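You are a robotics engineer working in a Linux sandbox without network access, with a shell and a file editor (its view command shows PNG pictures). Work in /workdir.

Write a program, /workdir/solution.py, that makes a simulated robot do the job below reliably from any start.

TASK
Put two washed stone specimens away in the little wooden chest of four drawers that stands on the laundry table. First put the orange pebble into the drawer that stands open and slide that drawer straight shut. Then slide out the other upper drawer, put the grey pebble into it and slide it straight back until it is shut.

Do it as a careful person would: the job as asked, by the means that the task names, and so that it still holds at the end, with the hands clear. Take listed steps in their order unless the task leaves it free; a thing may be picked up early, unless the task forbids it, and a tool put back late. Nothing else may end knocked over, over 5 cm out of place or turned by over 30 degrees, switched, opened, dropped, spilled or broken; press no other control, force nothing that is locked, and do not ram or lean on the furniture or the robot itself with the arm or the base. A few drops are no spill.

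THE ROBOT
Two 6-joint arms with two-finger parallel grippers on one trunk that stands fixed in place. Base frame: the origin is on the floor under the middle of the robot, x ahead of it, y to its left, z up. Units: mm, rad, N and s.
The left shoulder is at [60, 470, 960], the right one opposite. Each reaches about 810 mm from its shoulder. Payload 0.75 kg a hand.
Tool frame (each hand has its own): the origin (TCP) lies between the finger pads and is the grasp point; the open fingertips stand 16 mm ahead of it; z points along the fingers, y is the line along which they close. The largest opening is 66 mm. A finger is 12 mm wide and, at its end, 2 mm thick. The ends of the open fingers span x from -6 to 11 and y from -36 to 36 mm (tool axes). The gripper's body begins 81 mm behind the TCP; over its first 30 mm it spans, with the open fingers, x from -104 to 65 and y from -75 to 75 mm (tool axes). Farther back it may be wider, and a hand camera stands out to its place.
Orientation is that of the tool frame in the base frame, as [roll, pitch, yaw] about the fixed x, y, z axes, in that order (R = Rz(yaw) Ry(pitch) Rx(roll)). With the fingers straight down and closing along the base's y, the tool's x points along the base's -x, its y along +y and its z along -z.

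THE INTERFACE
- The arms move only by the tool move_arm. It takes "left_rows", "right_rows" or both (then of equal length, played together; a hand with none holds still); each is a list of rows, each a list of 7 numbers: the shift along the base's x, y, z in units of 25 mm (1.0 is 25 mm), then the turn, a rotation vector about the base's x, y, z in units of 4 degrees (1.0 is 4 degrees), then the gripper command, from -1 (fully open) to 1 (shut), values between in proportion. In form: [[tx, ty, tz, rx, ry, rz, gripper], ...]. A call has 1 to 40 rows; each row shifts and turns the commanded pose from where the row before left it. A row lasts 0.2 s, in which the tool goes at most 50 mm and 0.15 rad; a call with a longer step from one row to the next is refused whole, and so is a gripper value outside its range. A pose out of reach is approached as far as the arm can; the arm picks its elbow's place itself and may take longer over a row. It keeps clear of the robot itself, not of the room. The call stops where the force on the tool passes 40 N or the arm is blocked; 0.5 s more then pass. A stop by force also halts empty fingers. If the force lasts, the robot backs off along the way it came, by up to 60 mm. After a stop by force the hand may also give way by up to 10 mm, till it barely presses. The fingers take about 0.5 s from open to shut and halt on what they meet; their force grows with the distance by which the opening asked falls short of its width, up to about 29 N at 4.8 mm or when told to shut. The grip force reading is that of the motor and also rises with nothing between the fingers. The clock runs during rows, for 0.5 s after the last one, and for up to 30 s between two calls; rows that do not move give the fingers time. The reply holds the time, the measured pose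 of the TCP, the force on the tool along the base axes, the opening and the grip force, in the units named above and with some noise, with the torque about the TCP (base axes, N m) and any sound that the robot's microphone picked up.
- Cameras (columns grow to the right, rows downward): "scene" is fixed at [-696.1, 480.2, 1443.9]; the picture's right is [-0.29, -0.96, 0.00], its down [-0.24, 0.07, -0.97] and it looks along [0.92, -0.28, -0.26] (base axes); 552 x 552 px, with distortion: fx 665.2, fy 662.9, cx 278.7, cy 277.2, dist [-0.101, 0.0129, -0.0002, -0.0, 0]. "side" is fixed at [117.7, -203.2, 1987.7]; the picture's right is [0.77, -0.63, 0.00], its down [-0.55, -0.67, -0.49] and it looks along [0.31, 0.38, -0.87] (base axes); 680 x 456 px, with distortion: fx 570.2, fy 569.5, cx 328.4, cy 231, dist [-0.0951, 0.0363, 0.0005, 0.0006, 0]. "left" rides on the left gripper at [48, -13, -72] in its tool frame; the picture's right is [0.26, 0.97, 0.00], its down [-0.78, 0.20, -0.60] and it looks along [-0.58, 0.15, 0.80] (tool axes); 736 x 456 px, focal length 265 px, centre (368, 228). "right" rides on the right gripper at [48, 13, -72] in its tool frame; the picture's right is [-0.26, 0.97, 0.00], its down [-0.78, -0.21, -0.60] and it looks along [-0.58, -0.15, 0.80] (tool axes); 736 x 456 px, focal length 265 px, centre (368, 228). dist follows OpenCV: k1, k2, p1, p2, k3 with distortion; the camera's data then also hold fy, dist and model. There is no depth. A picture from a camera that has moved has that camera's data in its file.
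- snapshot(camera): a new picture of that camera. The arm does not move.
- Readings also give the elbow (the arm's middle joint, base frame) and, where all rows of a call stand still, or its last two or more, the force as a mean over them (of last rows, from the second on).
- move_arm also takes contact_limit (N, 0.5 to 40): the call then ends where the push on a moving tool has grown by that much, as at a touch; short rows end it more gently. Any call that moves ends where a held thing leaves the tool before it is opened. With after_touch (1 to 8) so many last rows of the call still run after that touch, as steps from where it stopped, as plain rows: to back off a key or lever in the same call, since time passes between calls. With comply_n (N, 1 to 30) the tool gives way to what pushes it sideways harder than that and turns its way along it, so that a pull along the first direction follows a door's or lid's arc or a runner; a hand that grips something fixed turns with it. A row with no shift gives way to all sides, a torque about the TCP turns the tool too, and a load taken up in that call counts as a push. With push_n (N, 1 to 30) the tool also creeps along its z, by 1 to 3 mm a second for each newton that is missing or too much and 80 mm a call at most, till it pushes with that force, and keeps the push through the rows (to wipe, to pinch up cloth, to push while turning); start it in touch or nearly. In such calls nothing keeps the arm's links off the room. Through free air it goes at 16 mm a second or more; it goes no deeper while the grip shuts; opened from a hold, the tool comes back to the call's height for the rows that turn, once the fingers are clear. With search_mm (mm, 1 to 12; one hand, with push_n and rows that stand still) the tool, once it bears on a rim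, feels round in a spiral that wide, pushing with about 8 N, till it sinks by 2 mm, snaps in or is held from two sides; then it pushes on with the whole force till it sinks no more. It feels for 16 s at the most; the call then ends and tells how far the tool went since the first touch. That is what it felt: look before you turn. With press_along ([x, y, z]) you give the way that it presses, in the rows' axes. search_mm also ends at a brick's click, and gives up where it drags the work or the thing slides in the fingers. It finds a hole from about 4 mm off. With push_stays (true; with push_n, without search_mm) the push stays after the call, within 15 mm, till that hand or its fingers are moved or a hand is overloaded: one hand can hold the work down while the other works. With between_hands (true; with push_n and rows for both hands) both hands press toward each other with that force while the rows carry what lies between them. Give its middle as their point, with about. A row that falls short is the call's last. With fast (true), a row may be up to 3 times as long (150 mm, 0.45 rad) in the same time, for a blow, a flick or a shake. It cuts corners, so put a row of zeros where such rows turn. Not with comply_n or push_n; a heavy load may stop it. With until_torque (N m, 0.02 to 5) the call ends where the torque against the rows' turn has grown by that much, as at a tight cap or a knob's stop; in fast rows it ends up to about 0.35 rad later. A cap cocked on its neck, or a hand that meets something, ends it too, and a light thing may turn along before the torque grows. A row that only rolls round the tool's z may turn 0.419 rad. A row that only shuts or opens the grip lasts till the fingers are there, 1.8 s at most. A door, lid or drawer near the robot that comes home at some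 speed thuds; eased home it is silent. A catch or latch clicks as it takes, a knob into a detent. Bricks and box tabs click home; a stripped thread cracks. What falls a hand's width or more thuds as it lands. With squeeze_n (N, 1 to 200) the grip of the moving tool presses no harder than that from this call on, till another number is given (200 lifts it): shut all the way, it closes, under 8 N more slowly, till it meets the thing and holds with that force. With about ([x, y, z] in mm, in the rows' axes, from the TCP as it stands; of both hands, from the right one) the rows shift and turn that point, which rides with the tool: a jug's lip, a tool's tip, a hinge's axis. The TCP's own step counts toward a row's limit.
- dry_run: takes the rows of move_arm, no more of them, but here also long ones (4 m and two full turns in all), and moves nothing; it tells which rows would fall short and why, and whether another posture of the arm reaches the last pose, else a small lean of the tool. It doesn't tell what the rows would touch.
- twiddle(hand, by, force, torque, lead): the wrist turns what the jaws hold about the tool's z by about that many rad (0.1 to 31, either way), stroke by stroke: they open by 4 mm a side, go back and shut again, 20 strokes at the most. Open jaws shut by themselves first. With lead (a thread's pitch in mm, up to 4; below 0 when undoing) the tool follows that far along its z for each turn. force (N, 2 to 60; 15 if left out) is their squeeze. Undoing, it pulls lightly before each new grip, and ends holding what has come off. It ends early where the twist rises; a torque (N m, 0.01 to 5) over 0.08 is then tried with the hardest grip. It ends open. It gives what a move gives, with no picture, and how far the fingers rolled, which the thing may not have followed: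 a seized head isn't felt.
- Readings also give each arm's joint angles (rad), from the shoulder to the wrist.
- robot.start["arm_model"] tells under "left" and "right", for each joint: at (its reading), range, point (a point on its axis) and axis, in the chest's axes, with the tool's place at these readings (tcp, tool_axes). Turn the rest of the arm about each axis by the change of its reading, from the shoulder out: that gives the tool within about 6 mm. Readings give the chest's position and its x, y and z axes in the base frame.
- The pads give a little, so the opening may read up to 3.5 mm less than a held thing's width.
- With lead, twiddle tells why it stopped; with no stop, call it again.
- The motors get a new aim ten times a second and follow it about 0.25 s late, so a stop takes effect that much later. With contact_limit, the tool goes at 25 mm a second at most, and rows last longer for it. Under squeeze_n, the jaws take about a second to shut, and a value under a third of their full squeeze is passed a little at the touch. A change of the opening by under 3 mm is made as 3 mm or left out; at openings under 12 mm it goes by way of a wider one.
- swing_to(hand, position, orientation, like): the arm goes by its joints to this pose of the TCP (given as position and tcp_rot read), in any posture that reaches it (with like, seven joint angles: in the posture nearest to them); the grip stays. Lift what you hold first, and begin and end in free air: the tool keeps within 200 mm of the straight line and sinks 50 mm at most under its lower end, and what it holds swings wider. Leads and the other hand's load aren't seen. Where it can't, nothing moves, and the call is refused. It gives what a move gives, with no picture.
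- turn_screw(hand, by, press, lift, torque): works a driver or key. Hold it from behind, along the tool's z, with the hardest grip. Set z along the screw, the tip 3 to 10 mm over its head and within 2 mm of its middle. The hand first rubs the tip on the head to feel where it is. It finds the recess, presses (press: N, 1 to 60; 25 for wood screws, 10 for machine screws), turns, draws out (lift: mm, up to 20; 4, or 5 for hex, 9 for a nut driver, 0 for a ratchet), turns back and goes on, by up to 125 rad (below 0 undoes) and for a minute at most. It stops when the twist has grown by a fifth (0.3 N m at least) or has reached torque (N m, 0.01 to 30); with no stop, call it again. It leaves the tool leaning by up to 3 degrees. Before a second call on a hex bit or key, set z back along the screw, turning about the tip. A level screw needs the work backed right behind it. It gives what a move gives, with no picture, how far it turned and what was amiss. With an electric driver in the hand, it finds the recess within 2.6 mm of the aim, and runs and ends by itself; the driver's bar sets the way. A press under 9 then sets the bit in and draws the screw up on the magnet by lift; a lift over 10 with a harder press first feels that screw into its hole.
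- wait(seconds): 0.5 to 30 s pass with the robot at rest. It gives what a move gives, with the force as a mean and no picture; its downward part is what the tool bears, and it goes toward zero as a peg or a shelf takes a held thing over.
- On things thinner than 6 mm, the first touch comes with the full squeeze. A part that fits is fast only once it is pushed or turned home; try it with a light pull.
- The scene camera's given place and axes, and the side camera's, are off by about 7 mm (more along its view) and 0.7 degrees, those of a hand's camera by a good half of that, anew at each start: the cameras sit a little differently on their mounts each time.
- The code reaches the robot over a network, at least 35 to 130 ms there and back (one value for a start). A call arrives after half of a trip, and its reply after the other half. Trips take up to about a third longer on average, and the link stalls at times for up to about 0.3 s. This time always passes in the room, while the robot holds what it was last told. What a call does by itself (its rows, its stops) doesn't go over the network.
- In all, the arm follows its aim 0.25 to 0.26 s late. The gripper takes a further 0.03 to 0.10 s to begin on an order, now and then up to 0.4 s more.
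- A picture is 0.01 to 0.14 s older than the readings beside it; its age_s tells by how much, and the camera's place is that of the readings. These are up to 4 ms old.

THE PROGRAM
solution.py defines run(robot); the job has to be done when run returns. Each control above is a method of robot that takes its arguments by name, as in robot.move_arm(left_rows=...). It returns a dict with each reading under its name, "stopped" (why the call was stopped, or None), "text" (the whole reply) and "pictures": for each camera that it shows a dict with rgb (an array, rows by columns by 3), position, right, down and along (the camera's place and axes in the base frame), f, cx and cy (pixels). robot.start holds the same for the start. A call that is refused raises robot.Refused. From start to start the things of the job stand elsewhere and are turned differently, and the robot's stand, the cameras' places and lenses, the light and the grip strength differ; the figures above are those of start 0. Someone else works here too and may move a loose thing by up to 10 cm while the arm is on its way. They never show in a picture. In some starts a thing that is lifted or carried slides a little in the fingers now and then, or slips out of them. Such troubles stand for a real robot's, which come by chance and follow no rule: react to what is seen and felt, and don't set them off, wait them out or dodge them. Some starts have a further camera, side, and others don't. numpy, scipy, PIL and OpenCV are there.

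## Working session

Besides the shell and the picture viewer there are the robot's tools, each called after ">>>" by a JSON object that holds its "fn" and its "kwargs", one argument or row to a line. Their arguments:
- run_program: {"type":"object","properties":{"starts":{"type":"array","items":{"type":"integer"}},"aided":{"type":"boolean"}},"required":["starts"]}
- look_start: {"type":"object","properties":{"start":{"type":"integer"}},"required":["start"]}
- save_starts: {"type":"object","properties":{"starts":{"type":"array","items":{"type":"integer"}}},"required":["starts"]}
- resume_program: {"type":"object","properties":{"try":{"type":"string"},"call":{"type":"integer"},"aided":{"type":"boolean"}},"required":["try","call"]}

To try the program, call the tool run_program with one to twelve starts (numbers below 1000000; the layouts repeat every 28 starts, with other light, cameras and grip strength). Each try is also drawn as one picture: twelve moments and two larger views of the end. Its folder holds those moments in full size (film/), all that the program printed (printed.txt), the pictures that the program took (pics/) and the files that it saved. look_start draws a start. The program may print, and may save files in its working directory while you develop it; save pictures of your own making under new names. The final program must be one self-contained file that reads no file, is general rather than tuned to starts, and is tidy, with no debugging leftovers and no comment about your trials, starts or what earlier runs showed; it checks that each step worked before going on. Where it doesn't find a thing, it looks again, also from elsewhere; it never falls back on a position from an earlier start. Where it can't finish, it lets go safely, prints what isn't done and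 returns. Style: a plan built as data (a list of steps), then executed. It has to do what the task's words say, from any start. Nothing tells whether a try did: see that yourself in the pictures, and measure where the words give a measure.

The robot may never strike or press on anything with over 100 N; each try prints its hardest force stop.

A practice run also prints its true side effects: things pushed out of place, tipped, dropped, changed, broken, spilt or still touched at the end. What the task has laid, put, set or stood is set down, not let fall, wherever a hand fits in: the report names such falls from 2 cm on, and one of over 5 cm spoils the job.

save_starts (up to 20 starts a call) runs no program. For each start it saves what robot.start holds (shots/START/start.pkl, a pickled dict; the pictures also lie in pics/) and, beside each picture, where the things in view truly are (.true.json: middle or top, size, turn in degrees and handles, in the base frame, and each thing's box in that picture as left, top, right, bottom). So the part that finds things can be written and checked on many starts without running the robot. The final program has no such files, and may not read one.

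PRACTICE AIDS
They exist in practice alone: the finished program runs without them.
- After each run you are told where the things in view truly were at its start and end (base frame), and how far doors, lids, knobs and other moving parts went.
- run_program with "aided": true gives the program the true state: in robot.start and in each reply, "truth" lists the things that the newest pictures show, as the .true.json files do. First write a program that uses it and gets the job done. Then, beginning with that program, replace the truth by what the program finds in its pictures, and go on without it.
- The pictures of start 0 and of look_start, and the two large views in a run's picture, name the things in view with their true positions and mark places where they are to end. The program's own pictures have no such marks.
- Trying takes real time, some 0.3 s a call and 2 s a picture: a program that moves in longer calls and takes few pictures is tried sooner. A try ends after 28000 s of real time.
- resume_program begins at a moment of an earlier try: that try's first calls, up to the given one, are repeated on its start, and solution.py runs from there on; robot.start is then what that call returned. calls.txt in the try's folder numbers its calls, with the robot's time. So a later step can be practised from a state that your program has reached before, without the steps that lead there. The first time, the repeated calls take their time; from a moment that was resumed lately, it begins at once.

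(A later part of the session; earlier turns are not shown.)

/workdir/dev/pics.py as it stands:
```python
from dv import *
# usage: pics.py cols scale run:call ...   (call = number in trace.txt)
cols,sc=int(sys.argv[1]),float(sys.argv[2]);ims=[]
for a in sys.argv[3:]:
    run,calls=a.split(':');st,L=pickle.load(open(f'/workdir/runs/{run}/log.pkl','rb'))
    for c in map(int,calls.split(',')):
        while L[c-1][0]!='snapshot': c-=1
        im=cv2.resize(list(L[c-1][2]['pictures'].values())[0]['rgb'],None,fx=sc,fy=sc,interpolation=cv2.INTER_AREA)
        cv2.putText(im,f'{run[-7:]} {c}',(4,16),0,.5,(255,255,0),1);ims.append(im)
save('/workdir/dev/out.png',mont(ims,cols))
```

>>> {"fn": "run_program", "kwargs": {
  "starts": [69,9,77,15,18,19,10,20]
}}

```text
start 69: the program ran to its end; ended at 397 s after 212 calls; force stops 0; side effects: none; picture: runs/013_start69/film.png
truly, at the start (base frame, mm): agate pebble middle [361.0, -184.0, 910.0], turned 145.0 degrees; upper right drawer of the little chest top [603.0, 166.0, 980.0], turned -90.0 degrees; little chest upper right drawer middle [602.0, 166.0, 1001.0], slid to 55.0 (shut 0.0, open 55.0); little chest upper left drawer middle [657.0, 273.0, 1001.0], slid to 0.0 (shut 0.0, open 55.0); granite pebble middle [541.0, 250.0, 915.0], turned -113.0 degrees; upper left drawer of the little chest top [658.0, 273.0, 980.0], turned -90.0 degrees; spray bottle trigger middle [400.0, -303.0, 1125.0], turned to -0.0 degrees (shut 0.0, open 20.0); spray bottle middle [400.0, -340.0, 1035.0], turned -90.0 degrees; mussel shell middle [539.0, -185.0, 910.0], turned -90.0 degrees
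truly, at the end (base frame, mm): agate pebble middle [653.0, 165.0, 990.0], turned -162.0 degrees; little chest upper right drawer middle [645.0, 171.0, 1001.0], slid to 0.1 (shut 0.0, open 55.0); little chest upper left drawer middle [642.0, 278.0, 1001.0], slid to 0.0 (shut 0.0, open 55.0); granite pebble middle [642.0, 279.0, 994.0], turned -36.0 degrees; upper left drawer of the little chest top [642.0, 278.0, 980.0], turned -88.0 degrees; spray bottle trigger middle [400.0, -303.0, 1125.0], turned to -0.0 degrees (shut 0.0, open 20.0); spray bottle middle [400.0, -340.0, 1035.0], turned -90.0 degrees; mussel shell middle [539.0, -185.0, 910.0], turned -90.0 degrees
truly, parts that move: little chest upper right drawer slides from 0 (shut) to 55 (open) mm: 55 at the start, -0 to 55 on the way, 0.1 at the end; little chest upper left drawer slides from 0 (shut) to 55 (open) mm: 0 at the start, 0 to 55 on the way, 0 at the end; spray bottle trigger turns from 0 (shut) to 20 (open) degrees: -0 at the start, -0 to -0 on the way, -0 at the end; little chest lower left drawer slides from 0 (shut) to 55 (open) mm: 0 at the start, 0 to 0 on the way, 0 at the end; little chest lower right drawer slides from 0 (shut) to 55 (open) mm: 0 at the start, 0 to 0 on the way, 0 at the end; laundry table left drawer slides from 0 (shut) to 270 (open) mm: 0 at the start, 0 to 0 on the way, 0 at the end; laundry table right drawer slides from 0 (shut) to 270 (open) mm: 0 at the start, 0 to 0 on the way, 0 at the end; iron heat dial turns from 0 (shut) to 270 (open) degrees: 0 at the start, 0 to 0 on the way, 0 at the end
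slide that drawer shut: the chest was lost from sight
slide that drawer shut: the chest was lost from sight
slide that drawer shut: the chest was lost from sight
slide that drawer shut: the chest was lost from sight
slide out the other upper drawer: the chest was lost from sight
Done: both pebbles are in their drawers, and the drawers are shut.
real 1609 s

start 9: the program ran to its end; ended at 259 s after 162 calls; force stops 0; side effects: none; picture: runs/013_start9/film.png
truly, at the start (base frame, mm): agate pebble middle [395.0, 56.0, 910.0], turned 160.0 degrees; upper right drawer of the little chest top [603.0, 66.0, 980.0], turned -90.0 degrees; little chest upper right drawer middle [602.0, 66.0, 1001.0], slid to 55.0 (shut 0.0, open 55.0); little chest upper left drawer middle [657.0, 173.0, 1001.0], slid to 0.0 (shut 0.0, open 55.0); granite pebble middle [436.0, 220.0, 915.0], turned 58.0 degrees; upper left drawer of the little chest top [658.0, 173.0, 980.0], turned -90.0 degrees; spray bottle trigger middle [400.0, -403.0, 1125.0], turned to -0.0 degrees (shut 0.0, open 20.0); spray bottle middle [400.0, -440.0, 1035.0], turned -90.0 degrees; laundry table left drawer middle [466.0, 332.0, 798.0], slid to 0.0 (shut 0.0, open 270.0)
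truly, at the end (base frame, mm): agate pebble middle [638.0, 72.0, 990.0], turned 170.0 degrees; upper right drawer of the little chest top [625.0, 79.0, 980.0], turned -82.0 degrees; little chest upper right drawer middle [625.0, 79.0, 1001.0], slid to 0.3 (shut 0.0, open 55.0); little chest upper left drawer middle [561.0, 178.0, 1001.0], slid to 49.9 (shut 0.0, open 55.0); granite pebble middle [436.0, 220.0, 915.0], turned 58.0 degrees; upper left drawer of the little chest top [562.0, 178.0, 980.0], turned -82.0 degrees; spray bottle trigger middle [400.0, -403.0, 1125.0], turned to -0.0 degrees (shut 0.0, open 20.0); spray bottle middle [400.0, -440.0, 1035.0], turned -90.0 degrees
truly, parts that move: little chest upper right drawer slides from 0 (shut) to 55 (open) mm: 55 at the start, -0 to 55 on the way, 0.3 at the end; little chest upper left drawer slides from 0 (shut) to 55 (open) mm: 0 at the start, 0 to 50.3 on the way, 49.9 at the end; spray bottle trigger turns from 0 (shut) to 20 (open) degrees: -0 at the start, -0 to -0 on the way, -0 at the end; laundry table left drawer slides from 0 (shut) to 270 (open) mm: 0 at the start, 0 to 0 on the way, 0 at the end; little chest lower left drawer slides from 0 (shut) to 55 (open) mm: 0 at the start, 0 to 0 on the way, 0 at the end; little chest lower right drawer slides from 0 (shut) to 55 (open) mm: 0 at the start, 0 to 0 on the way, 0 at the end; laundry table right drawer slides from 0 (shut) to 270 (open) mm: 0 at the start, 0 to 0 on the way, 0 at the end; iron heat dial turns from 0 (shut) to 270 (open) degrees: 0 at the start, 0 to 0 on the way, 0 at the end
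slide out the other upper drawer: the chest was lost from sight
slide out the other upper drawer: the chest was lost from sight
slide out the other upper drawer: the drawer does not slide out
slide out the other upper drawer: the drawer does not slide out
slide out the other upper drawer: the drawer does not slide out
slide out the other upper drawer: the drawer does not slide out
slide out the other upper drawer: the drawer does not slide out
Not done: slide out the other upper drawer; put the grey pebble into it; slide it shut
real 1030 s

start 77: the program ran to its end; ended at 246 s after 150 calls; force stops 0; side effects: none; picture: runs/013_start77/film.png
truly, at the start (base frame, mm): agate pebble middle [365.0, 9.0, 910.0], turned -150.0 degrees; upper right drawer of the little chest top [603.0, -34.0, 980.0], turned -90.0 degrees; little chest upper right drawer middle [602.0, -34.0, 1001.0], slid to 55.0 (shut 0.0, open 55.0); little chest upper left drawer middle [657.0, 73.0, 1001.0], slid to 0.0 (shut 0.0, open 55.0); granite pebble middle [450.0, 123.0, 915.0], turned -141.0 degrees; upper left drawer of the little chest top [658.0, 73.0, 980.0], turned -90.0 degrees; spray bottle trigger middle [400.0, -503.0, 1125.0], turned to -0.0 degrees (shut 0.0, open 20.0); spray bottle middle [400.0, -540.0, 1035.0], turned -90.0 degrees; fuse box cover middle [380.0, 534.0, 1357.0], turned to -0.0 degrees (shut 0.0, open 100.0); fuse box oven breaker middle [470.0, 555.0, 1379.0], turned to 28.0 degrees (shut -28.0, open 28.0); iron heat dial middle [700.0, -415.0, 979.0], turned to 0.0 degrees (shut 0.0, open 270.0)
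truly, at the end (base frame, mm): agate pebble middle [671.0, -31.0, 990.0], turned -144.0 degrees; little chest upper right drawer middle [656.0, -37.0, 1001.0], slid to 5.9 (shut 0.0, open 55.0); little chest upper left drawer middle [658.0, 70.0, 1001.0], slid to 0.0 (shut 0.0, open 55.0); granite pebble middle [450.0, 123.0, 915.0], turned -141.0 degrees; upper left drawer of the little chest top [659.0, 70.0, 980.0], turned -88.0 degrees; spray bottle trigger middle [400.0, -503.0, 1125.0], turned to -0.0 degrees (shut 0.0, open 20.0); fuse box cover middle [380.0, 534.0, 1357.0], turned to -0.0 degrees (shut 0.0, open 100.0); fuse box oven breaker middle [470.0, 555.0, 1379.0], turned to 28.0 degrees (shut -28.0, open 28.0); spray bottle middle [400.0, -540.0, 1035.0], turned -90.0 degrees
truly, parts that move: little chest upper right drawer slides from 0 (shut) to 55 (open) mm: 55 at the start, 5.9 to 55 on the way, 5.9 at the end; little chest upper left drawer slides from 0 (shut) to 55 (open) mm: 0 at the start, 0 to 0 on the way, 0 at the end; spray bottle trigger turns from 0 (shut) to 20 (open) degrees: -0 at the start, -0 to -0 on the way, -0 at the end; fuse box cover turns from 0 (shut) to 100 (open) degrees: -0 at the start, -0 to -0 on the way, -0 at the end; fuse box oven breaker turns from -28 (shut) to 28 (open) degrees: 28 at the start, 28 to 28 on the way, 28 at the end; iron heat dial turns from 0 (shut) to 270 (open) degrees: 0 at the start, 0 to 0 on the way, 0 at the end; little chest lower left drawer slides from 0 (shut) to 55 (open) mm: 0 at the start, 0 to 0 on the way, 0 at the end; little chest lower right drawer slides from 0 (shut) to 55 (open) mm: 0 at the start, 0 to 0 on the way, 0 at the end
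slide that drawer shut: the chest was lost from sight
slide that drawer shut: the chest was lost from sight
slide that drawer shut: the chest was lost from sight
slide that drawer shut: the chest was lost from sight
slide that drawer shut: the chest was lost from sight
slide that drawer shut: the chest was lost from sight
slide that drawer shut: the chest was not seen where it was expected
Not done: slide that drawer shut; see that the grey pebble is out of the other drawer's way; slide out the other upper drawer; put the grey pebble into it; slide it shut
real 911 s

start 15: the program ran to its end; ended at 304 s after 171 calls; force stops 0; side effects: none; picture: runs/013_start15/film.png
truly, at the start (base frame, mm): agate pebble middle [475.0, -195.0, 910.0], turned -14.0 degrees; upper right drawer of the little chest top [553.0, 16.0, 980.0], turned -90.0 degrees; little chest upper right drawer middle [552.0, 16.0, 1001.0], slid to 55.0 (shut 0.0, open 55.0); little chest upper left drawer middle [607.0, 123.0, 1001.0], slid to 0.0 (shut 0.0, open 55.0); granite pebble middle [336.0, -23.0, 915.0], turned -22.0 degrees; spray bottle trigger middle [350.0, -453.0, 1125.0], turned to -0.0 degrees (shut 0.0, open 20.0); spray bottle middle [350.0, -490.0, 1035.0], turned -90.0 degrees; fuse box cover middle [330.0, 584.0, 1357.0], turned to -0.0 degrees (shut 0.0, open 100.0); fuse box main breaker middle [214.0, 600.0, 1381.0], turned to 28.0 degrees (shut -28.0, open 28.0); fuse box oven breaker middle [420.0, 605.0, 1379.0], turned to 28.0 degrees (shut -28.0, open 28.0); mussel shell middle [489.0, -319.0, 910.0], turned -90.0 degrees; iron heat dial middle [650.0, -365.0, 979.0], turned to 0.0 degrees (shut 0.0, open 270.0); laundry table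 left drawer middle [416.0, 282.0, 798.0], slid to 0.0 (shut 0.0, open 270.0); iron middle [650.0, -350.0, 976.0], turned -90.0 degrees
truly, at the end (base frame, mm): agate pebble middle [634.0, 9.0, 990.0], turned 36.0 degrees; little chest upper right drawer middle [628.0, 15.0, 1001.0], slid to 0.1 (shut 0.0, open 55.0); little chest upper left drawer middle [602.0, 123.0, 1001.0], slid to 29.7 (shut 0.0, open 55.0); granite pebble middle [336.0, -23.0, 915.0], turned -22.0 degrees; upper left drawer of the little chest top [603.0, 123.0, 980.0], turned -92.0 degrees; spray bottle trigger middle [350.0, -453.0, 1125.0], turned to -0.0 degrees (shut 0.0, open 20.0); fuse box cover middle [330.0, 584.0, 1357.0], turned to -0.0 degrees (shut 0.0, open 100.0); fuse box main breaker middle [214.0, 600.0, 1381.0], turned to 28.0 degrees (shut -28.0, open 28.0); spray bottle middle [350.0, -490.0, 1035.0], turned -90.0 degrees; fuse box oven breaker middle [420.0, 605.0, 1379.0], turned to 28.0 degrees (shut -28.0, open 28.0); mussel shell middle [489.0, -319.0, 910.0], turned -90.0 degrees
truly, parts that move: little chest upper right drawer slides from 0 (shut) to 55 (open) mm: 55 at the start, -0 to 55 on the way, 0.1 at the end; little chest upper left drawer slides from 0 (shut) to 55 (open) mm: 0 at the start, 0 to 38.1 on the way, 29.7 at the end; spray bottle trigger turns from 0 (shut) to 20 (open) degrees: -0 at the start, -0 to -0 on the way, -0 at the end; fuse box cover turns from 0 (shut) to 100 (open) degrees: -0 at the start, -0 to -0 on the way, -0 at the end; fuse box main breaker turns from -28 (shut) to 28 (open) degrees: 28 at the start, 28 to 28 on the way, 28 at the end; fuse box oven breaker turns from -28 (shut) to 28 (open) degrees: 28 at the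 start, 28 to 28 on the way, 28 at the end; iron heat dial turns from 0 (shut) to 270 (open) degrees: 0 at the start, 0 to 0 on the way, 0 at the end; laundry table left drawer slides from 0 (shut) to 270 (open) mm: 0 at the start, 0 to 0 on the way, 0 at the end
  STOP call 94 stopped in row 5 (left hand): the held thing left the tool; the commanded pose is now the measured one
slide out the other upper drawer: stopped in row 5 (left hand): the held thing left the tool; the commanded pose is now the measured one
  STOP call 104 stopped in row 7 (left hand): the held thing left the tool; the commanded pose is now the measured one
slide out the other upper drawer: the chest was lost from sight
  STOP call 120 stopped in row 5 (left hand): the held thing left the tool; the commanded pose is now the measured one
slide out the other upper drawer: the chest was lost from sight
slide out the other upper drawer: the chest was not seen where it was expected
slide out the other upper drawer: the fingers do not hold the knob
  STOP call 160 stopped in row 5 (left hand): the held thing left the tool; the commanded pose is now the measured one
slide out the other upper drawer: stopped in row 5 (left hand): the held thing left the tool; the commanded pose is now the measured one
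slide out the other upper drawer: the chest was not seen where it was expected
Not done: slide out the other upper drawer; put the grey pebble into it; slide it shut
real 1169 s

start 18: the program ran to its end; ended at 360 s after 189 calls; force stops 0; side effects: none; picture: runs/013_start18/film.png
truly, at the start (base frame, mm): agate pebble middle [457.0, -50.0, 910.0], turned -54.0 degrees; upper right drawer of the little chest top [553.0, 116.0, 980.0], turned -90.0 degrees; little chest upper right drawer middle [552.0, 116.0, 1001.0], slid to 55.0 (shut 0.0, open 55.0); little chest upper left drawer middle [607.0, 223.0, 1001.0], slid to 0.0 (shut 0.0, open 55.0); granite pebble middle [484.0, 213.0, 915.0], turned 30.0 degrees; spray bottle middle [350.0, -390.0, 1035.0], turned -90.0 degrees; mussel shell middle [489.0, -262.0, 910.0], turned -90.0 degrees; little chest middle [613.0, 170.0, 975.0], turned -90.0 degrees; iron heat dial middle [650.0, -265.0, 979.0], turned to 0.0 degrees (shut 0.0, open 270.0); little chest lower left drawer middle [607.0, 223.0, 933.0], slid to 0.0 (shut 0.0, open 55.0)
truly, at the end (base frame, mm): agate pebble middle [613.0, 110.0, 990.0], turned 4.0 degrees; upper right drawer of the little chest top [598.0, 120.0, 980.0], turned -89.0 degrees; little chest upper right drawer middle [597.0, 120.0, 1001.0], slid to 0.1 (shut 0.0, open 55.0); little chest upper left drawer middle [596.0, 227.0, 1001.0], slid to 0.0 (shut 0.0, open 55.0); granite pebble middle [590.0, 228.0, 994.0], turned -12.0 degrees; upper left drawer of the little chest top [597.0, 227.0, 980.0], turned -89.0 degrees; spray bottle middle [350.0, -390.0, 1035.0], turned -90.0 degrees; fuse box cover middle [330.0, 684.0, 1357.0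], turned to -0.0 degrees (shut 0.0, open 100.0); mussel shell middle [489.0, -262.0, 910.0], turned -90.0 degrees; iron heat dial middle [650.0, -265.0, 979.0], turned to 0.0 degrees (shut 0.0, open 270.0)
truly, parts that move: little chest upper right drawer slides from 0 (shut) to 55 (open) mm: 55 at the start, -0 to 55 on the way, 0.1 at the end; little chest upper left drawer slides from 0 (shut) to 55 (open) mm: 0 at the start, 0 to 55 on the way, 0 at the end; iron heat dial turns from 0 (shut) to 270 (open) degrees: 0 at the start, 0 to 0 on the way, 0 at the end; little chest lower left drawer slides from 0 (shut) to 55 (open) mm: 0 at the start, 0 to 0 on the way, 0 at the end; little chest lower right drawer slides from 0 (shut) to 55 (open) mm: 0 at the start, 0 to 0 on the way, 0 at the end; fuse box cover turns from 0 (shut) to 100 (open) degrees: -0 at the start, -0 to -0 on the way, -0 at the end
  STOP call 26 stopped in row 7 (left hand): the held thing left the tool; the commanded pose is now the measured one
put the orange pebble into the open drawer: the orange pebble slipped out
slide that drawer shut: the chest was lost from sight
slide out the other upper drawer: the chest was lost from sight
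Done: both pebbles are in their drawers, and the drawers are shut.
real 1385 s

start 19: the program ran to its end; ended at 321 s after 184 calls; force stops 0; side effects: none; picture: runs/013_start19/film.png
truly, at the start (base frame, mm): agate pebble middle [463.0, -144.0, 910.0], turned 36.0 degrees; upper right drawer of the little chest top [603.0, 66.0, 980.0], turned -90.0 degrees; little chest upper right drawer middle [602.0, 66.0, 1001.0], slid to 55.0 (shut 0.0, open 55.0); little chest upper left drawer middle [657.0, 173.0, 1001.0], slid to 0.0 (shut 0.0, open 55.0); granite pebble middle [431.0, 149.0, 915.0], turned 29.0 degrees; upper left drawer of the little chest top [658.0, 173.0, 980.0], turned -90.0 degrees; spray bottle trigger middle [400.0, -403.0, 1125.0], turned to -0.0 degrees (shut 0.0, open 20.0); spray bottle middle [400.0, -440.0, 1035.0], turned -90.0 degrees; fuse box cover middle [380.0, 634.0, 1357.0], turned to -0.0 degrees (shut 0.0, open 100.0); laundry table left drawer middle [466.0, 332.0, 798.0], slid to 0.0 (shut 0.0, open 270.0); mussel shell middle [539.0, -200.0, 910.0], turned -90.0 degrees
truly, at the end (base frame, mm): agate pebble middle [639.0, 50.0, 990.0], turned 75.0 degrees; upper right drawer of the little chest top [647.0, 68.0, 980.0], turned -89.0 degrees; little chest upper right drawer middle [646.0, 68.0, 1001.0], slid to 0.1 (shut 0.0, open 55.0); little chest upper left drawer middle [644.0, 175.0, 1001.0], slid to 0.0 (shut 0.0, open 55.0); granite pebble middle [656.0, 169.0, 994.0], turned -19.0 degrees; upper left drawer of the little chest top [645.0, 175.0, 980.0], turned -89.0 degrees; spray bottle trigger middle [400.0, -403.0, 1125.0], turned to -0.0 degrees (shut 0.0, open 20.0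); spray bottle middle [400.0, -440.0, 1035.0], turned -90.0 degrees; fuse box cover middle [380.0, 634.0, 1357.0], turned to -0.0 degrees (shut 0.0, open 100.0); mussel shell middle [539.0, -200.0, 910.0], turned -90.0 degrees
truly, parts that move: little chest upper right drawer slides from 0 (shut) to 55 (open) mm: 55 at the start, -0 to 55 on the way, 0.1 at the end; little chest upper left drawer slides from 0 (shut) to 55 (open) mm: 0 at the start, 0 to 55 on the way, 0 at the end; spray bottle trigger turns from 0 (shut) to 20 (open) degrees: -0 at the start, -0 to -0 on the way, -0 at the end; fuse box cover turns from 0 (shut) to 100 (open) degrees: -0 at the start, -0 to -0 on the way, -0 at the end; laundry table left drawer slides from 0 (shut) to 270 (open) mm: 0 at the start, 0 to 0 on the way, 0 at the end; little chest lower left drawer slides from 0 (shut) to 55 (open) mm: 0 at the start, 0 to 0 on the way, 0 at the end; little chest lower right drawer slides from 0 (shut) to 55 (open) mm: 0 at the start, 0 to 0 on the way, 0 at the end; laundry table right drawer slides from 0 (shut) to 270 (open) mm: 0 at the start, 0 to 0 on the way, 0 at the end
slide that drawer shut: the chest was lost from sight
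slide that drawer shut: the chest was lost from sight
slide out the other upper drawer: the chest was lost from sight
Done: both pebbles are in their drawers, and the drawers are shut.
real 1233 s

start 10: the program ran to its end; ended at 291 s after 155 calls; force stops 0; side effects: none; picture: runs/013_start10/film.png
truly, at the start (base frame, mm): agate pebble middle [366.0, -41.0, 910.0], turned 28.0 degrees; upper right drawer of the little chest top [553.0, 66.0, 980.0], turned -90.0 degrees; little chest upper right drawer middle [552.0, 66.0, 1001.0], slid to 55.0 (shut 0.0, open 55.0); little chest upper left drawer middle [607.0, 173.0, 1001.0], slid to 0.0 (shut 0.0, open 55.0); granite pebble middle [423.0, 448.0, 915.0], turned 81.0 degrees; upper left drawer of the little chest top [608.0, 173.0, 980.0], turned -90.0 degrees; spray bottle trigger middle [350.0, -403.0, 1125.0], turned to -0.0 degrees (shut 0.0, open 20.0); spray bottle middle [350.0, -440.0, 1035.0], turned -90.0 degrees; fuse box cover middle [330.0, 634.0, 1357.0], turned to -0.0 degrees (shut 0.0, open 100.0); iron heat dial middle [650.0, -315.0, 979.0], turned to 0.0 degrees (shut 0.0, open 270.0); little chest lower left drawer middle [607.0, 173.0, 933.0], slid to 0.0 (shut 0.0, open 55.0); little chest middle [613.0, 120.0, 975.0], turned -90.0 degrees; laundry table left drawer middle [416.0, 332.0, 798.0], slid to 0.0 (shut 0.0, open 270.0); iron middle [650.0, -300.0, 976.0], turned -90.0 degrees
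truly, at the end (base frame, mm): agate pebble middle [613.0, 61.0, 990.0], turned 79.0 degrees; upper right drawer of the little chest top [597.0, 69.0, 980.0], turned -88.0 degrees; little chest upper right drawer middle [596.0, 69.0, 1001.0], slid to 0.9 (shut 0.0, open 55.0); little chest upper left drawer middle [594.0, 176.0, 1001.0], slid to 0.0 (shut 0.0, open 55.0); granite pebble middle [594.0, 176.0, 994.0], turned 159.0 degrees; upper left drawer of the little chest top [594.0, 176.0, 980.0], turned -88.0 degrees; spray bottle trigger middle [350.0, -403.0, 1125.0], turned to -0.0 degrees (shut 0.0, open 20.0); spray bottle middle [350.0, -440.0, 1035.0], turned -90.0 degrees; fuse box cover middle [330.0, 634.0, 1357.0], turned to -0.0 degrees (shut 0.0, open 100.0); iron heat dial middle [650.0, -315.0, 979.0], turned to 0.0 degrees (shut 0.0, open 270.0); iron middle [650.0, -300.0, 976.0], turned -90.0 degrees
truly, parts that move: little chest upper right drawer slides from 0 (shut) to 55 (open) mm: 55 at the start, -0 to 55 on the way, 0.9 at the end; little chest upper left drawer slides from 0 (shut) to 55 (open) mm: 0 at the start, 0 to 55 on the way, 0 at the end; spray bottle trigger turns from 0 (shut) to 20 (open) degrees: -0 at the start, -0 to -0 on the way, -0 at the end; fuse box cover turns from 0 (shut) to 100 (open) degrees: -0 at the start, -0 to -0 on the way, -0 at the end; iron heat dial turns from 0 (shut) to 270 (open) degrees: 0 at the start, 0 to 0 on the way, 0 at the end; little chest lower left drawer slides from 0 (shut) to 55 (open) mm: 0 at the start, 0 to 0 on the way, 0 at the end; laundry table left drawer slides from 0 (shut) to 270 (open) mm: 0 at the start, 0 to 0 on the way, 0 at the end; little chest lower right drawer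 slides from 0 (shut) to 55 (open) mm: 0 at the start, 0 to 0 on the way, 0 at the end
slide out the other upper drawer: the chest was lost from sight
Done: both pebbles are in their drawers, and the drawers are shut.
real 1160 s

start 20: the program ran to its end; ended at 267 s after 171 calls; force stops 0; side effects: none; picture: runs/013_start20/film.png
truly, at the start (base frame, mm): agate pebble middle [327.0, -164.0, 910.0], turned 65.0 degrees; upper right drawer of the little chest top [553.0, 16.0, 980.0], turned -90.0 degrees; little chest upper right drawer middle [552.0, 16.0, 1001.0], slid to 55.0 (shut 0.0, open 55.0); little chest upper left drawer middle [607.0, 123.0, 1001.0], slid to 0.0 (shut 0.0, open 55.0); granite pebble middle [488.0, 226.0, 915.0], turned -163.0 degrees; spray bottle trigger middle [350.0, -453.0, 1125.0], turned to -0.0 degrees (shut 0.0, open 20.0); spray bottle middle [350.0, -490.0, 1035.0], turned -90.0 degrees; fuse box cover middle [330.0, 584.0, 1357.0], turned to -0.0 degrees (shut 0.0, open 100.0); fuse box sockets breaker middle [258.0, 605.0, 1379.0], turned to 28.0 degrees (shut -28.0, open 28.0); fuse box lights breaker middle [240.0, 605.0, 1379.0], turned to 28.0 degrees (shut -28.0, open 28.0); fuse box main breaker middle [214.0, 600.0, 1381.0], turned to 28.0 degrees (shut -28.0, open 28.0); fuse box oven breaker middle [420.0, 605.0, 1379.0], turned to 28.0 degrees (shut -28.0, open 28.0); iron heat dial middle [650.0, -365.0, 979.0], turned to 0.0 degrees (shut 0.0, open 270.0); mussel shell middle [441.0, -178.0, 910.0], turned -90.0 degrees; laundry table left drawer middle [416.0, 282.0, 798.0], slid to 0.0 (shut 0.0, open 270.0); iron middle [650.0, -350.0, 976.0], turned -90.0 degrees
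truly, at the end (base frame, mm): agate pebble middle [608.0, 8.0, 990.0], turned 140.0 degrees; upper right drawer of the little chest top [612.0, 20.0, 980.0], turned -91.0 degrees; little chest upper right drawer middle [611.0, 20.0, 1001.0], slid to 0.2 (shut 0.0, open 55.0); little chest upper left drawer middle [585.0, 128.0, 1001.0], slid to 27.2 (shut 0.0, open 55.0); granite pebble middle [488.0, 226.0, 915.0], turned -163.0 degrees; upper left drawer of the little chest top [586.0, 128.0, 980.0], turned -91.0 degrees; spray bottle trigger middle [350.0, -453.0, 1125.0], turned to -0.0 degrees (shut 0.0, open 20.0); spray bottle middle [350.0, -490.0, 1035.0], turned -90.0 degrees; fuse box cover middle [330.0, 584.0, 1357.0], turned to -0.0 degrees (shut 0.0, open 100.0); fuse box lights breaker middle [240.0, 605.0, 1379.0], turned to 28.0 degrees (shut -28.0, open 28.0); fuse box main breaker middle [214.0, 600.0, 1381.0], turned to 28.0 degrees (shut -28.0, open 28.0); fuse box oven breaker middle [420.0, 605.0, 1379.0], turned to 28.0 degrees (shut -28.0, open 28.0); iron heat dial middle [650.0, -365.0, 979.0], turned to 0.0 degrees (shut 0.0, open 270.0); mussel shell middle [441.0, -178.0, 910.0], turned -90.0 degrees; iron middle [650.0, -350.0, 976.0], turned -90.0 degrees
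truly, parts that move: little chest upper right drawer slides from 0 (shut) to 55 (open) mm: 55 at the start, -0 to 55 on the way, 0.2 at the end; little chest upper left drawer slides from 0 (shut) to 55 (open) mm: 0 at the start, 0 to 33.3 on the way, 27.2 at the end; spray bottle trigger turns from 0 (shut) to 20 (open) degrees: -0 at the start, -0 to -0 on the way, -0 at the end; fuse box cover turns from 0 (shut) to 100 (open) degrees: -0 at the start, -0 to -0 on the way, -0 at the end; fuse box sockets breaker turns from -28 (shut) to 28 (open) degrees: 28 at the start, 28 to 28 on the way, 28 at the end; fuse box lights breaker turns from -28 (shut) to 28 (open) degrees: 28 at the start, 28 to 28 on the way, 28 at the end; fuse box main breaker turns from -28 (shut) to 28 (open) degrees: 28 at the start, 28 to 28 on the way, 28 at the end; fuse box oven breaker turns from -28 (shut) to 28 (open) degrees: 28 at the start, 28 to 28 on the way, 28 at the end
  STOP call 82 stopped in row 4 (left hand): the held thing left the tool; the commanded pose is now the measured one
slide out the other upper drawer: the chest was lost from sight
slide out the other upper drawer: the fingers do not hold the knob
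  STOP call 113 stopped in row 5 (left hand): the held thing left the tool; the commanded pose is now the measured one
slide out the other upper drawer: stopped in row 5 (left hand): the held thing left the tool; the commanded pose is now the measured one
slide out the other upper drawer: the fingers do not hold the knob
  STOP call 143 stopped in row 5 (left hand): the held thing left the tool; the commanded pose is now the measured one
slide out the other upper drawer: stopped in row 5 (left hand): the held thing left the tool; the commanded pose is now the measured one
slide out the other upper drawer: the fingers do not hold the knob
slide out the other upper drawer: the fingers do not hold the knob
Not done: slide out the other upper drawer; put the grey pebble into it; slide it shut
real 1061 s
```

```bash
cd /workdir/runs && for s in 15; do echo == $s; sed -n '/> shut/,$p' 013_start$s/trace.txt | grep -v "plan_grasp\|spot " | cut -c1-190 | head -120; done
```

```text
== 15
[ 49   104s] > shut  open
[ 49   104s]  > slide  1 0 0.1
[ 52   120s]      absorb True 1 (np.int64(121), np.float64(5.3999999999999995))
[ 52   120s]   - check_chest  left => None chest [562.7  59.  899.5] yaw -0.5 o [-0.5 54.4] lean 16
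[ 54   122s]      absorb True 1 (np.int64(152), np.float64(7.699999999999998))
[ 54   122s]   - track_drawer  left 1 [ 498.2    5.7 1010.5] => None chest [562.6  59.  899.5] yaw -0.4 o [-0.5 54.2] lean 16
[ 58   128s]   - open_to left 0 => None lag [-0.5 -0.1  0.2  0.  -0.1  0. ] w 10.5 F [12.6, -19.3, 0.3] q2 1.27
[ 59   131s]   - follow left touch lag [  2.8   2.2 -14.9   0.2   1.6   0.2] w 10.2 F [-14.3, 17.6, 7.0] q2 1.25
[ 60   131s]      absorb True 1 (np.int64(76), np.float64(41.299999999999976))
[ 60   131s]   - track_drawer  left 1 [ 505.1    3.4 1009.8] => None chest [566.   57.3 899.5] yaw -0.3 o [-0.5 52.4] lean 16
[ 61   134s]   - follow left touch lag [  4.4   3.1 -23.9   0.8   2.4   0.6] w 9.9 F [-13.6, 14.5, 11.9] q2 1.24
[ 62   134s]      absorb True 1 (np.int64(67), np.float64(41.09999999999999))
[ 62   134s]   - track_drawer  left 1 [ 511.5    2.3 1009.8] => None chest [564.6  56.8 899.4] yaw 0.6 o [-0.5 43.7] lean 25
[ 63   136s]   - follow left touch lag [  2.7   3.2 -24.2   0.7   2.5   0.5] w 9.9 F [-12.0, 12.6, 11.3] q2 1.18
[ 64   136s]      absorb True 1 (np.int64(72), np.float64(35.699999999999996))
[ 64   136s]   - track_drawer  left 1 [ 528.7    2.1 1010.2] => None chest [564.9  56.7 899.4] yaw 0.2 o [-0.5 28.7] lean 25
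[ 65   139s]   - follow left touch lag [  2.9   3.1 -23.7   0.7   2.5   0.5] w 9.9 F [-16.0, 16.4, 10.7] q2 1.12
[ 66   139s]      absorb True 1 (np.int64(62), np.float64(9.900000000000002))
[ 66   139s]   - track_drawer  left 1 [ 544.3    2.1 1009.7] => None chest [566.2  56.1 899.4] yaw 0.0 o [-0.5 13.3] lean 25
[ 67   142s]   - follow left touch lag [  3.8   4.  -23.8   0.8   2.5   0.5] w 9.9 F [-16.8, 16.9, 10.8] q2 1.06
[ 68   142s]      absorb True 1 (np.int64(67), np.float64(12.200000000000003))
[ 68   142s]   - track_drawer  left 1 [ 559.7    1.1 1009.7] => None chest [566.5  55.5 899.4] yaw 0.6 o [-0.5 -0.2] lean 25
[ 69   144s]   - follow left touch lag [-0.3 -0.  -0.5 -0.1 -0.1 -0.1] w 9.9 F [0.5, 1.1, -3.9] q2 1.05
[ 70   146s]   - open_to left 28.0 => None lag [ 0.   0.3 -2.4  0.1  0.3 -0.1] w 27.9 F [-1.6, 1.7, -5.2] q2 1.05
[ 72   148s]      absorb True 1 (np.int64(119), np.float64(3.2999999999999994))
[ 72   148s]   - track_drawer  left 1 [ 559.7    1.  1010.9] => None chest [565.2  55.3 899.4] yaw 1.0 o [-0.5  0.1] lean 25
[ 72   148s]  < slide  1 0 0.1 => True chest [565.2  55.3 899.4] yaw 1.0 o [-0.5  0.1]
[ 72   148s] < shut  open => None chest [565.2  55.3 899.4] yaw 1.0 o [-0.5  0.1]
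[ 72   148s] > make_room  grey pebble other
[ 72   148s]  > find_pebble  grey pebble
[ 74   154s]  < find_pebble  grey pebble => stone[326.6 -28.9 913.4][28.  30.4 35.9]s0.84 chest [565.2  55.3 899.4] yaw 1.0 o [-0.5  0.1]
[ 74   154s] < make_room  grey pebble other => None chest [565.2  55.3 899.4] yaw 1.0 o [-0.5  0.1]
[ 74   154s] > slide_out  other
[ 74   154s]  > slide  0 55.0 0.2
[ 76   159s]      absorb True 1 (np.int64(227), np.float64(3.1999999999999993))
[ 76   159s]   - check_chest  left => None chest [565.1  55.3 899.5] yaw 1.0 o [-0.4 -0.3] lean 25
[ 78   161s]      absorb True 1 (np.int64(253), np.float64(6.2))
[ 78   161s]   - track_drawer  left 0 [ 554.9  108.9 1010.5] => None chest [565.1  55.3 899.5] yaw 1.0 o [ 0.4 -0.4] lean 25
[ 83   169s]   - open_to left 0 => None lag [-0.3 -0.1 -0.8  0.1  0.4  0.1] w 11.9 F [11.9, -15.4, 0.3] q2 1.54
[ 84   172s]   - follow left touch lag [ -3.7  -0.6 -24.1   0.7   2.4   0.2] w 11.6 F [15.4, -13.7, 4.8] q2 1.58
[ 85   172s]      absorb True 1 (np.int64(201), np.float64(16.700000000000003))
[ 85   172s]   - track_drawer  left 0 [ 548.4  109.3 1010.2] => None chest [564.4  55.6 899.6] yaw 0.9 o [ 5.4 -0.4] lean 25
[ 86   175s]   - follow left touch lag [ -3.8  -0.6 -24.    0.8   2.5   0.2] w 11.6 F [14.0, -12.0, 6.1] q2 1.63
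[ 87   175s]      absorb True 1 (np.int64(202), np.float64(7.6))
[ 87   175s]   - track_drawer  left 0 [ 531.  109. 1010.] => None chest [564.3  55.8 899.6] yaw 0.9 o [22.7 -0.4] lean 25
[ 88   177s]   - follow left touch lag [ -3.1  -0.4 -22.8   1.    2.4   0.1] w 11.9 F [12.9, -12.9, 5.1] q2 1.68
[ 89   177s]      absorb True 1 (np.int64(162), np.float64(26.199999999999996))
[ 89   177s]   - track_drawer  left 0 [ 512.6  108.5 1008.8] => None chest [564.6  56.  899.5] yaw 0.8 o [41.5 -0.4] lean 25
[ 90   180s]   - follow left touch lag [ -2.4  -0.7 -14.3   0.5   1.4   0.3] w 13.3 F [13.5, -12.5, 0.6] q2 1.73
[ 91   180s]      absorb True 1 (np.int64(120), np.float64(40.79999999999997))
[ 91   180s]   - track_drawer  left 0 [ 495.4  108.5 1000.1] => None chest [563.6  56.8 899.6] yaw 0.8 o [48.7 -0.4] lean 25
[ 92   182s]   - follow left touch lag [ -2.1  -0.9 -10.2   0.5   1.1   0.1] w 12.3 F [11.6, -12.4, 0.1] q2 1.75
[ 93   182s]      absorb False 1 (np.int64(67), np.float64(95.6))
[ 93   182s]   ! track_drawer  left 0 [485.8 108.6 995.9] Trouble('the chest was lost from sight')
[ 94   184s]  ! slide  0 55.0 0.2 Trouble('stopped in row 5 (left hand): the held thing left the tool; the commanded pose is now the measured one')
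[ 94   184s] ! slide_out  other Trouble('stopped in row 5 (left hand): the held thing left the tool; the commanded pose is now the measured one')
[ 94   184s] > slide_out  other
[ 94   184s]  > slide  0 55.0 0.2
[ 97   187s]      absorb True 1 (np.int64(174), np.float64(12.200000000000003))
[ 97   187s]   - check_chest  left => None chest [563.7  56.9 899.6] yaw 0.2 o [49.1 -0.4] lean 25
[ 99   189s]      absorb True 1 (np.int64(195), np.float64(10.3))
[ 99   189s]   - track_drawer  left 0 [ 504.7  110.4 1010.6] => None chest [564.1  57.  899.6] yaw -0.0 o [44.4 -0.4] lean 25
[101   194s]   - open_to left 0 => None lag [-0.9  1.  -0.9 -0.3  0.2  0.2] w 10.4 F [-7.7, 6.5, 2.7] q2 1.68
[102   197s]   - follow left touch lag [ -1.4   0.6 -21.9   0.9   2.    0.1] w 10.4 F [9.3, -10.9, 4.2] q2 1.72
[103   197s]      absorb True 1 (np.int64(139), np.float64(34.699999999999974))
[103   197s]   - track_drawer  left 0 [ 504.8  110.3 1007.9] => None chest [563.9  57.4 899.6] yaw -0.2 o [43.8 -0.4] lean 25
[105   201s]   - follow left touch lag [  0.7   0.6 -11.3   1.    0.9   0.2] w 0.0 F [0.6, -0.1, -8.9] q2 1.75
[106   202s]   - open_to left 28.0 => None lag [  0.1   1.1 -12.5   1.2   0.8   0.1] w 28.0 F [3.0, -5.5, -6.7] q2 1.74
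[108   205s]      absorb False 1 (np.int64(83), np.float64(74.7))
[108   205s]   ! track_drawer  left 0 [ 488.2  112.2 1010.7] Trouble('the chest was lost from sight')
[108   205s]  ! slide  0 55.0 0.2 Trouble('the chest was lost from sight')
[108   205s] ! slide_out  other Trouble('the chest was lost from sight')
[108   205s] > slide_out  other
[108   205s]  > slide  0 55.0 0.2
[111   208s]      absorb True 1 (np.int64(186), np.float64(8.1))
[111   208s]   - check_chest  left => None chest [565.3  57.7 899.6] yaw -0.3 o [44.4 -0.4] lean 25
[113   210s]      absorb True 1 (np.int64(196), np.float64(11.0))
[113   210s]   - track_drawer  left 0 [ 511.5  111.8 1010.6] => None chest [566.   57.9 899.7] yaw -0.3 o [40.  -0.4] lean 25
[115   214s]   - open_to left 0 => None lag [-1.1  0.4 -0.  -0.6  0.3  0.5] w 10.9 F [-7.9, 9.1, 1.7] q2 1.68
[116   218s]   - follow left touch lag [ -0.8   0.3 -20.4   0.6   2.2   0.2] w 11.1 F [8.8, -10.1, 8.0] q2 1.72
[117   218s]      absorb True 1 (np.int64(133), np.float64(37.799999999999976))
[117   218s]   - track_drawer  left 0 [ 508.6  111.6 1006.5] => None chest [565.7  58.6 899.7] yaw -0.5 o [43.7 -0.4] lean 25
[118   220s]   - follow left touch lag [ -0.1   0.2 -12.1   0.3   1.4   0.1] w 11.6 F [8.4, -10.0, 3.4] q2 1.76
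[119   220s]      absorb True 1 (np.int64(115), np.float64(44.19999999999999))
[119   220s]   - track_drawer  left 0 [493.5 112.  998. ] => None chest [565.2  59.6 899.7] yaw -0.6 o [50.2 -0.4] lean 25
[121   224s]   - follow left touch lag [-0.   1.4 -7.   0.8  0.6  0.2] w 0.0 F [-0.9, 0.5, -8.0] q2 1.76
[122   226s]   - open_to left 28.0 => None lag [-0.1  1.5 -7.9  1.1  0.5  0.1] w 28.0 F [1.1, -0.1, -7.7] q2 1.76
[124   228s]      absorb False 1 (np.int64(69), np.float64(80.80000000000001))
[124   228s]   ! track_drawer  left 0 [ 482.6  112.5 1010.8] Trouble('the chest was lost from sight')
[124   228s]  ! slide  0 55.0 0.2 Trouble('the chest was lost from sight')
[124   228s] ! slide_out  other Trouble('the chest was lost from sight')
[124   228s] > slide_out  other
[124   228s]  > slide  0 55.0 0.2
[127   231s]      absorb False 1 (np.int64(83), np.float64(75.50000000000001))
[133   243s]      absorb True 3 (np.int64(175), np.float64(27.899999999999995))
[133   243s]   ! check_chest  left Trouble('the chest was not seen where it was expected')
[133   243s]  ! slide  0 55.0 0.2 Trouble('the chest was not seen where it was expected')
[133   243s] ! slide_out  other Trouble('the chest was not seen where it was expected')
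[133   243s] > slide_out  other
[133   243s]  > slide  0 55.0 0.2
[136   249s]      absorb True 1 (np.int64(175), np.float64(10.3))
[136   249s]   - check_chest  left => None chest [574.9  57.3 899.8] yaw -1.4 o [49.8 -0.4] lean 25
[138   251s]      absorb True 1 (np.int64(191), np.float64(10.900000000000002))
[138   251s]   - track_drawer  left 0 [ 516.8  112.5 1010.8] => None chest [574.4  57.9 899.8] yaw -1.5 o [45.5 -0.4] lean 25
[140   255s]   - open_to left 0 => None lag [-1.3  0.6 -1.8 -0.3  0.   0.2] w 0.0 F [-6.2, 5.9, 2.8] q2 1.68
[141   256s]   - follow left touch lag [-0.2  0.3 -0.1 -0.2 -0.  -0. ] w 0.0 F [-10.0, 10.2, 1.9] q2 1.68
[142   259s]   - open_to left 28.0 => None lag [-0.1  0.3 -0.  -0.1 -0.1  0. ] w 28.0 F [1.7, -2.2, 1.5] q2 1.68
[144   261s]      absorb True 1 (np.int64(188), np.float64(8.2))
[144   261s]   - track_drawer  left 0 [ 521.9  112.5 1010.8] => None chest [574.2  57.7 899.8] yaw -1.5 o [39.3 -0.4] lean 25
[144   261s]  ! slide  0 55.0 0.2 Trouble('the fingers do not hold the knob')
[144   261s] ! slide_out  other Trouble('the fingers do not hold the knob')
[144   261s] > slide_out  other
[144   261s]  > slide  0 55.0 0.2
[147   264s]      absorb True 1 (np.int64(181), np.float64(9.000000000000002))
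[147   264s]   - check_chest  left => None chest [574.4  57.7 899.8] yaw -1.5 o [38.9 -0.4] lean 25
[149   266s]      absorb True 1 (np.int64(221), np.float64(4.1))
[149   266s]   - track_drawer  left 0 [ 527.3  112.8 1010.8] => None chest [574.4  57.6 899.8] yaw -1.6 o [32.  -0.4] lean 25
[151   270s]   - open_to left 0 => None lag [-0.7  0.1 -0.5 -0.3  0.3  0.1] w 11.8 F [-10.2, 12.9, 0.9] q2 1.65
[152   273s]   - follow left touch lag [ -3.4  -0.  -21.7   0.5   2.4   0.4] w 11.9 F [14.5, -11.9, 5.4] q2 1.69
[153   273s]      absorb True 1 (np.int64(156), np.float64(27.099999999999998))
```

```bash
cd /workdir/runs && for s in 77; do echo == $s; sed -n '/> shut/,$p' 013_start$s/trace.txt | grep -v "plan_grasp\|spot " | cut -c1-190 | head -70; done
```

```text
== 77
[ 47    93s] > shut  open
[ 47    93s]  > slide  1 0 0.1
[ 50   109s]      absorb True 1 (np.int64(124), np.float64(3.599999999999999))
[ 50   109s]   - check_chest  left => None chest [619.4  16.5 901.3] yaw -0.0 o [-0.4 54.8] lean 16
[ 52   111s]      absorb True 1 (np.int64(97), np.float64(42.89999999999999))
[ 52   111s]   - track_drawer  left 1 [ 555.   -37.3 1012.3] => None chest [619.6  16.6 901.2] yaw -0.1 o [-0.4 54.9] lean 16
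[ 55   116s]   - open_to left 0 => None lag [-0.8 -0.2 -1.2 -0.1  0.2  0. ] w 10.5 F [4.2, -7.5, 0.4] q2 1.20
[ 56   119s]   - follow left touch lag [  0.3   0.5 -15.7   0.4   1.5  -0. ] w 10.2 F [-13.6, 15.9, 6.4] q2 1.17
[ 57   119s]      absorb False 1 (np.int64(54), np.float64(42.09999999999998))
[ 57   119s]   ! track_drawer  left 1 [ 564.4  -37.6 1012.3] Trouble('the chest was lost from sight')
[ 58   121s]   - follow left touch lag [-0.2  0.1 -0.2 -0.1  0.2  0.1] w 10.2 F [3.2, -5.5, -4.7] q2 1.17
[ 59   123s]   - open_to left 28.0 => None lag [-0.2  0.4 -1.3 -0.1  0.2  0.1] w 28.2 F [2.7, -3.9, -7.2] q2 1.17
[ 61   125s]      absorb True 1 (np.int64(122), np.float64(9.000000000000002))
[ 61   125s]   - track_drawer  left 1 [ 564.4  -37.6 1012.6] => None chest [620.6  16.2 901.2] yaw -0.1 o [-0.4 47.4] lean 16
[ 61   125s]  ! slide  1 0 0.1 Trouble('the chest was lost from sight')
[ 61   125s] ! shut  open Trouble('the chest was lost from sight')
[ 61   125s] > shut  open
[ 61   125s]  > slide  1 0 0.1
[ 64   128s]      absorb True 1 (np.int64(119), np.float64(9.000000000000002))
[ 64   128s]   - check_chest  left => None chest [620.7  16.3 901.2] yaw -0.1 o [-0.4 47.3] lean 16
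[ 66   130s]      absorb True 1 (np.int64(95), np.float64(42.89999999999999))
[ 66   130s]   - track_drawer  left 1 [ 563.6  -37.5 1012.2] => None chest [620.9  16.6 901.2] yaw 0.1 o [-0.4 47.3] lean 16
[ 68   133s]   - open_to left 0 => None lag [-0.5 -0.4 -0.6 -0.3 -0.1  0.1] w 10.5 F [-11.8, 12.6, 2.0] q2 1.16
[ 69   136s]   - follow left touch lag [  1.6   1.6 -15.8   0.4   1.4   0.1] w 10.2 F [-14.5, 15.0, 6.2] q2 1.13
[ 70   136s]      absorb False 1 (np.int64(49), np.float64(41.89999999999999))
[ 70   136s]   ! track_drawer  left 1 [ 570.8  -38.9 1012.4] Trouble('the chest was lost from sight')
[ 71   138s]   - follow left touch lag [ 0.1 -0.1 -0.7 -0.3  0.1 -0. ] w 10.2 F [3.9, -2.3, -9.6] q2 1.13
[ 72   140s]   - open_to left 28.0 => None lag [ 0.7  0.8 -3.8  0.1  0.5  0. ] w 28.2 F [5.0, -5.4, -6.5] q2 1.13
[ 74   142s]      absorb True 1 (np.int64(113), np.float64(9.700000000000003))
[ 74   142s]   - track_drawer  left 1 [ 570.8  -38.9 1012.6] => None chest [628.7  14.9 901.2] yaw 0.5 o [-0.4 49.8] lean 16
[ 74   142s]  ! slide  1 0 0.1 Trouble('the chest was lost from sight')
[ 74   142s] ! shut  open Trouble('the chest was lost from sight')
[ 74   142s] > shut  open
[ 74   142s]  > slide  1 0 0.1
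[ 77   145s]      absorb True 1 (np.int64(91), np.float64(11.400000000000002))
[ 77   145s]   - check_chest  left => None chest [628.5  15.3 901.2] yaw 0.7 o [-0.4 49.7] lean 16
[ 79   147s]      absorb True 1 (np.int64(89), np.float64(47.199999999999996))
[ 79   147s]   - track_drawer  left 1 [ 569.7  -39.2 1012.2] => None chest [633.4  14.8 901.2] yaw 1.0 o [-0.4 53.9] lean 16
[ 85   156s]   - open_to left 0 => None lag [ 0.1  0.5 -0.8 -0.3  0.2 -0. ] w 10.5 F [8.7, -11.2, -1.7] q2 1.23
[ 86   158s]   - follow left touch lag [  1.    1.7 -15.9   0.3   1.7  -0.3] w 10.5 F [-14.4, 12.5, 6.5] q2 1.19
[ 87   158s]      absorb False 1 (np.int64(53), np.float64(49.499999999999986))
[ 87   158s]   ! track_drawer  left 1 [ 579.3  -41.6 1012.5] Trouble('the chest was lost from sight')
[ 88   160s]   - follow left touch lag [-0.7 -0.4 -2.6 -0.1  0.2 -0.2] w 10.2 F [2.3, -1.2, -2.7] q2 1.19
[ 89   162s]   - open_to left 28.0 => None lag [ 0.6  0.8 -5.6  0.4  0.2 -0.1] w 28.2 F [2.7, -2.4, -7.2] q2 1.19
[ 91   164s]      absorb True 1 (np.int64(114), np.float64(5.2))
[ 91   164s]   - track_drawer  left 1 [ 579.3  -41.6 1012.6] => None chest [636.5  16.  901.2] yaw 1.1 o [-0.4 50.2] lean 16
[ 91   164s]  ! slide  1 0 0.1 Trouble('the chest was lost from sight')
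[ 91   164s] ! shut  open Trouble('the chest was lost from sight')
[ 91   164s] > shut  open
[ 91   164s]  > slide  1 0 0.1
[ 94   167s]      absorb True 1 (np.int64(65), np.float64(23.7))
[ 94   167s]   - check_chest  left => None chest [636.1  16.1 901.2] yaw 1.2 o [-0.4 50.4] lean 16
[ 95   169s]   - follow left free lag [-0.1  1.6 -1.7 -0.1 -0.1 -0.2] w 28.2 F [-12.3, 11.4, 3.0] q2 1.29
[ 96   169s]      absorb True 1 (np.int64(83), np.float64(47.89999999999998))
[ 96   169s]   - track_drawer  left 1 [ 577.2  -38.9 1012.2] => None chest [634.4  14.5 901.2] yaw 1.3 o [-0.4 46. ] lean 16
[ 99   174s]   - open_to left 0 => None lag [-0.7  0.1 -1.  -0.3  0.4  0.2] w 10.5 F [-11.9, 10.1, 3.1] q2 1.19
[100   176s]   - follow left touch lag [  0.5   0.7 -15.7   0.1   1.3   0.1] w 10.2 F [-15.0, 13.5, 6.5] q2 1.15
[101   176s]      absorb False 1 (np.int64(39), np.float64(53.39999999999998))
[101   176s]   ! track_drawer  left 1 [ 589.3  -41.1 1012.2] Trouble('the chest was lost from sight')
[102   178s]   - follow left touch lag [-1.6 -0.1 -2.6 -0.   0.  -0. ] w 10.2 F [0.2, 0.0, -8.6] q2 1.14
[103   180s]   - open_to left 28.0 => None lag [ 0.1  1.8 -4.3  0.2  0.1  0.1] w 28.2 F [5.6, -6.4, -7.5] q2 1.14
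[105   182s]      absorb True 1 (np.int64(93), np.float64(29.3))
[105   182s]   - track_drawer  left 1 [ 589.3  -41.1 1012.5] => None chest [639.3  18.9 901.2] yaw 2.3 o [-0.4 47.2] lean 16
[105   182s]  ! slide  1 0 0.1 Trouble('the chest was lost from sight')
[105   182s] ! shut  open Trouble('the chest was lost from sight')
[105   182s] > shut  open
[105   182s]  > slide  1 0 0.1
[108   185s]      absorb True 1 (np.int64(71), np.float64(43.3))
[108   185s]   - check_chest  left => None chest [639.3  18.9 901.2] yaw 2.3 o [-0.4 47.2] lean 16
[110   187s]      absorb True 1 (np.int64(91), np.float64(43.99999999999999))
```

```bash
cd /workdir/dev && python3 pics.py 3 0.7 013_start77:50,52,57,61,70,101 013_start15:85,89,91,93,108,127
```

```text
(no output)
```

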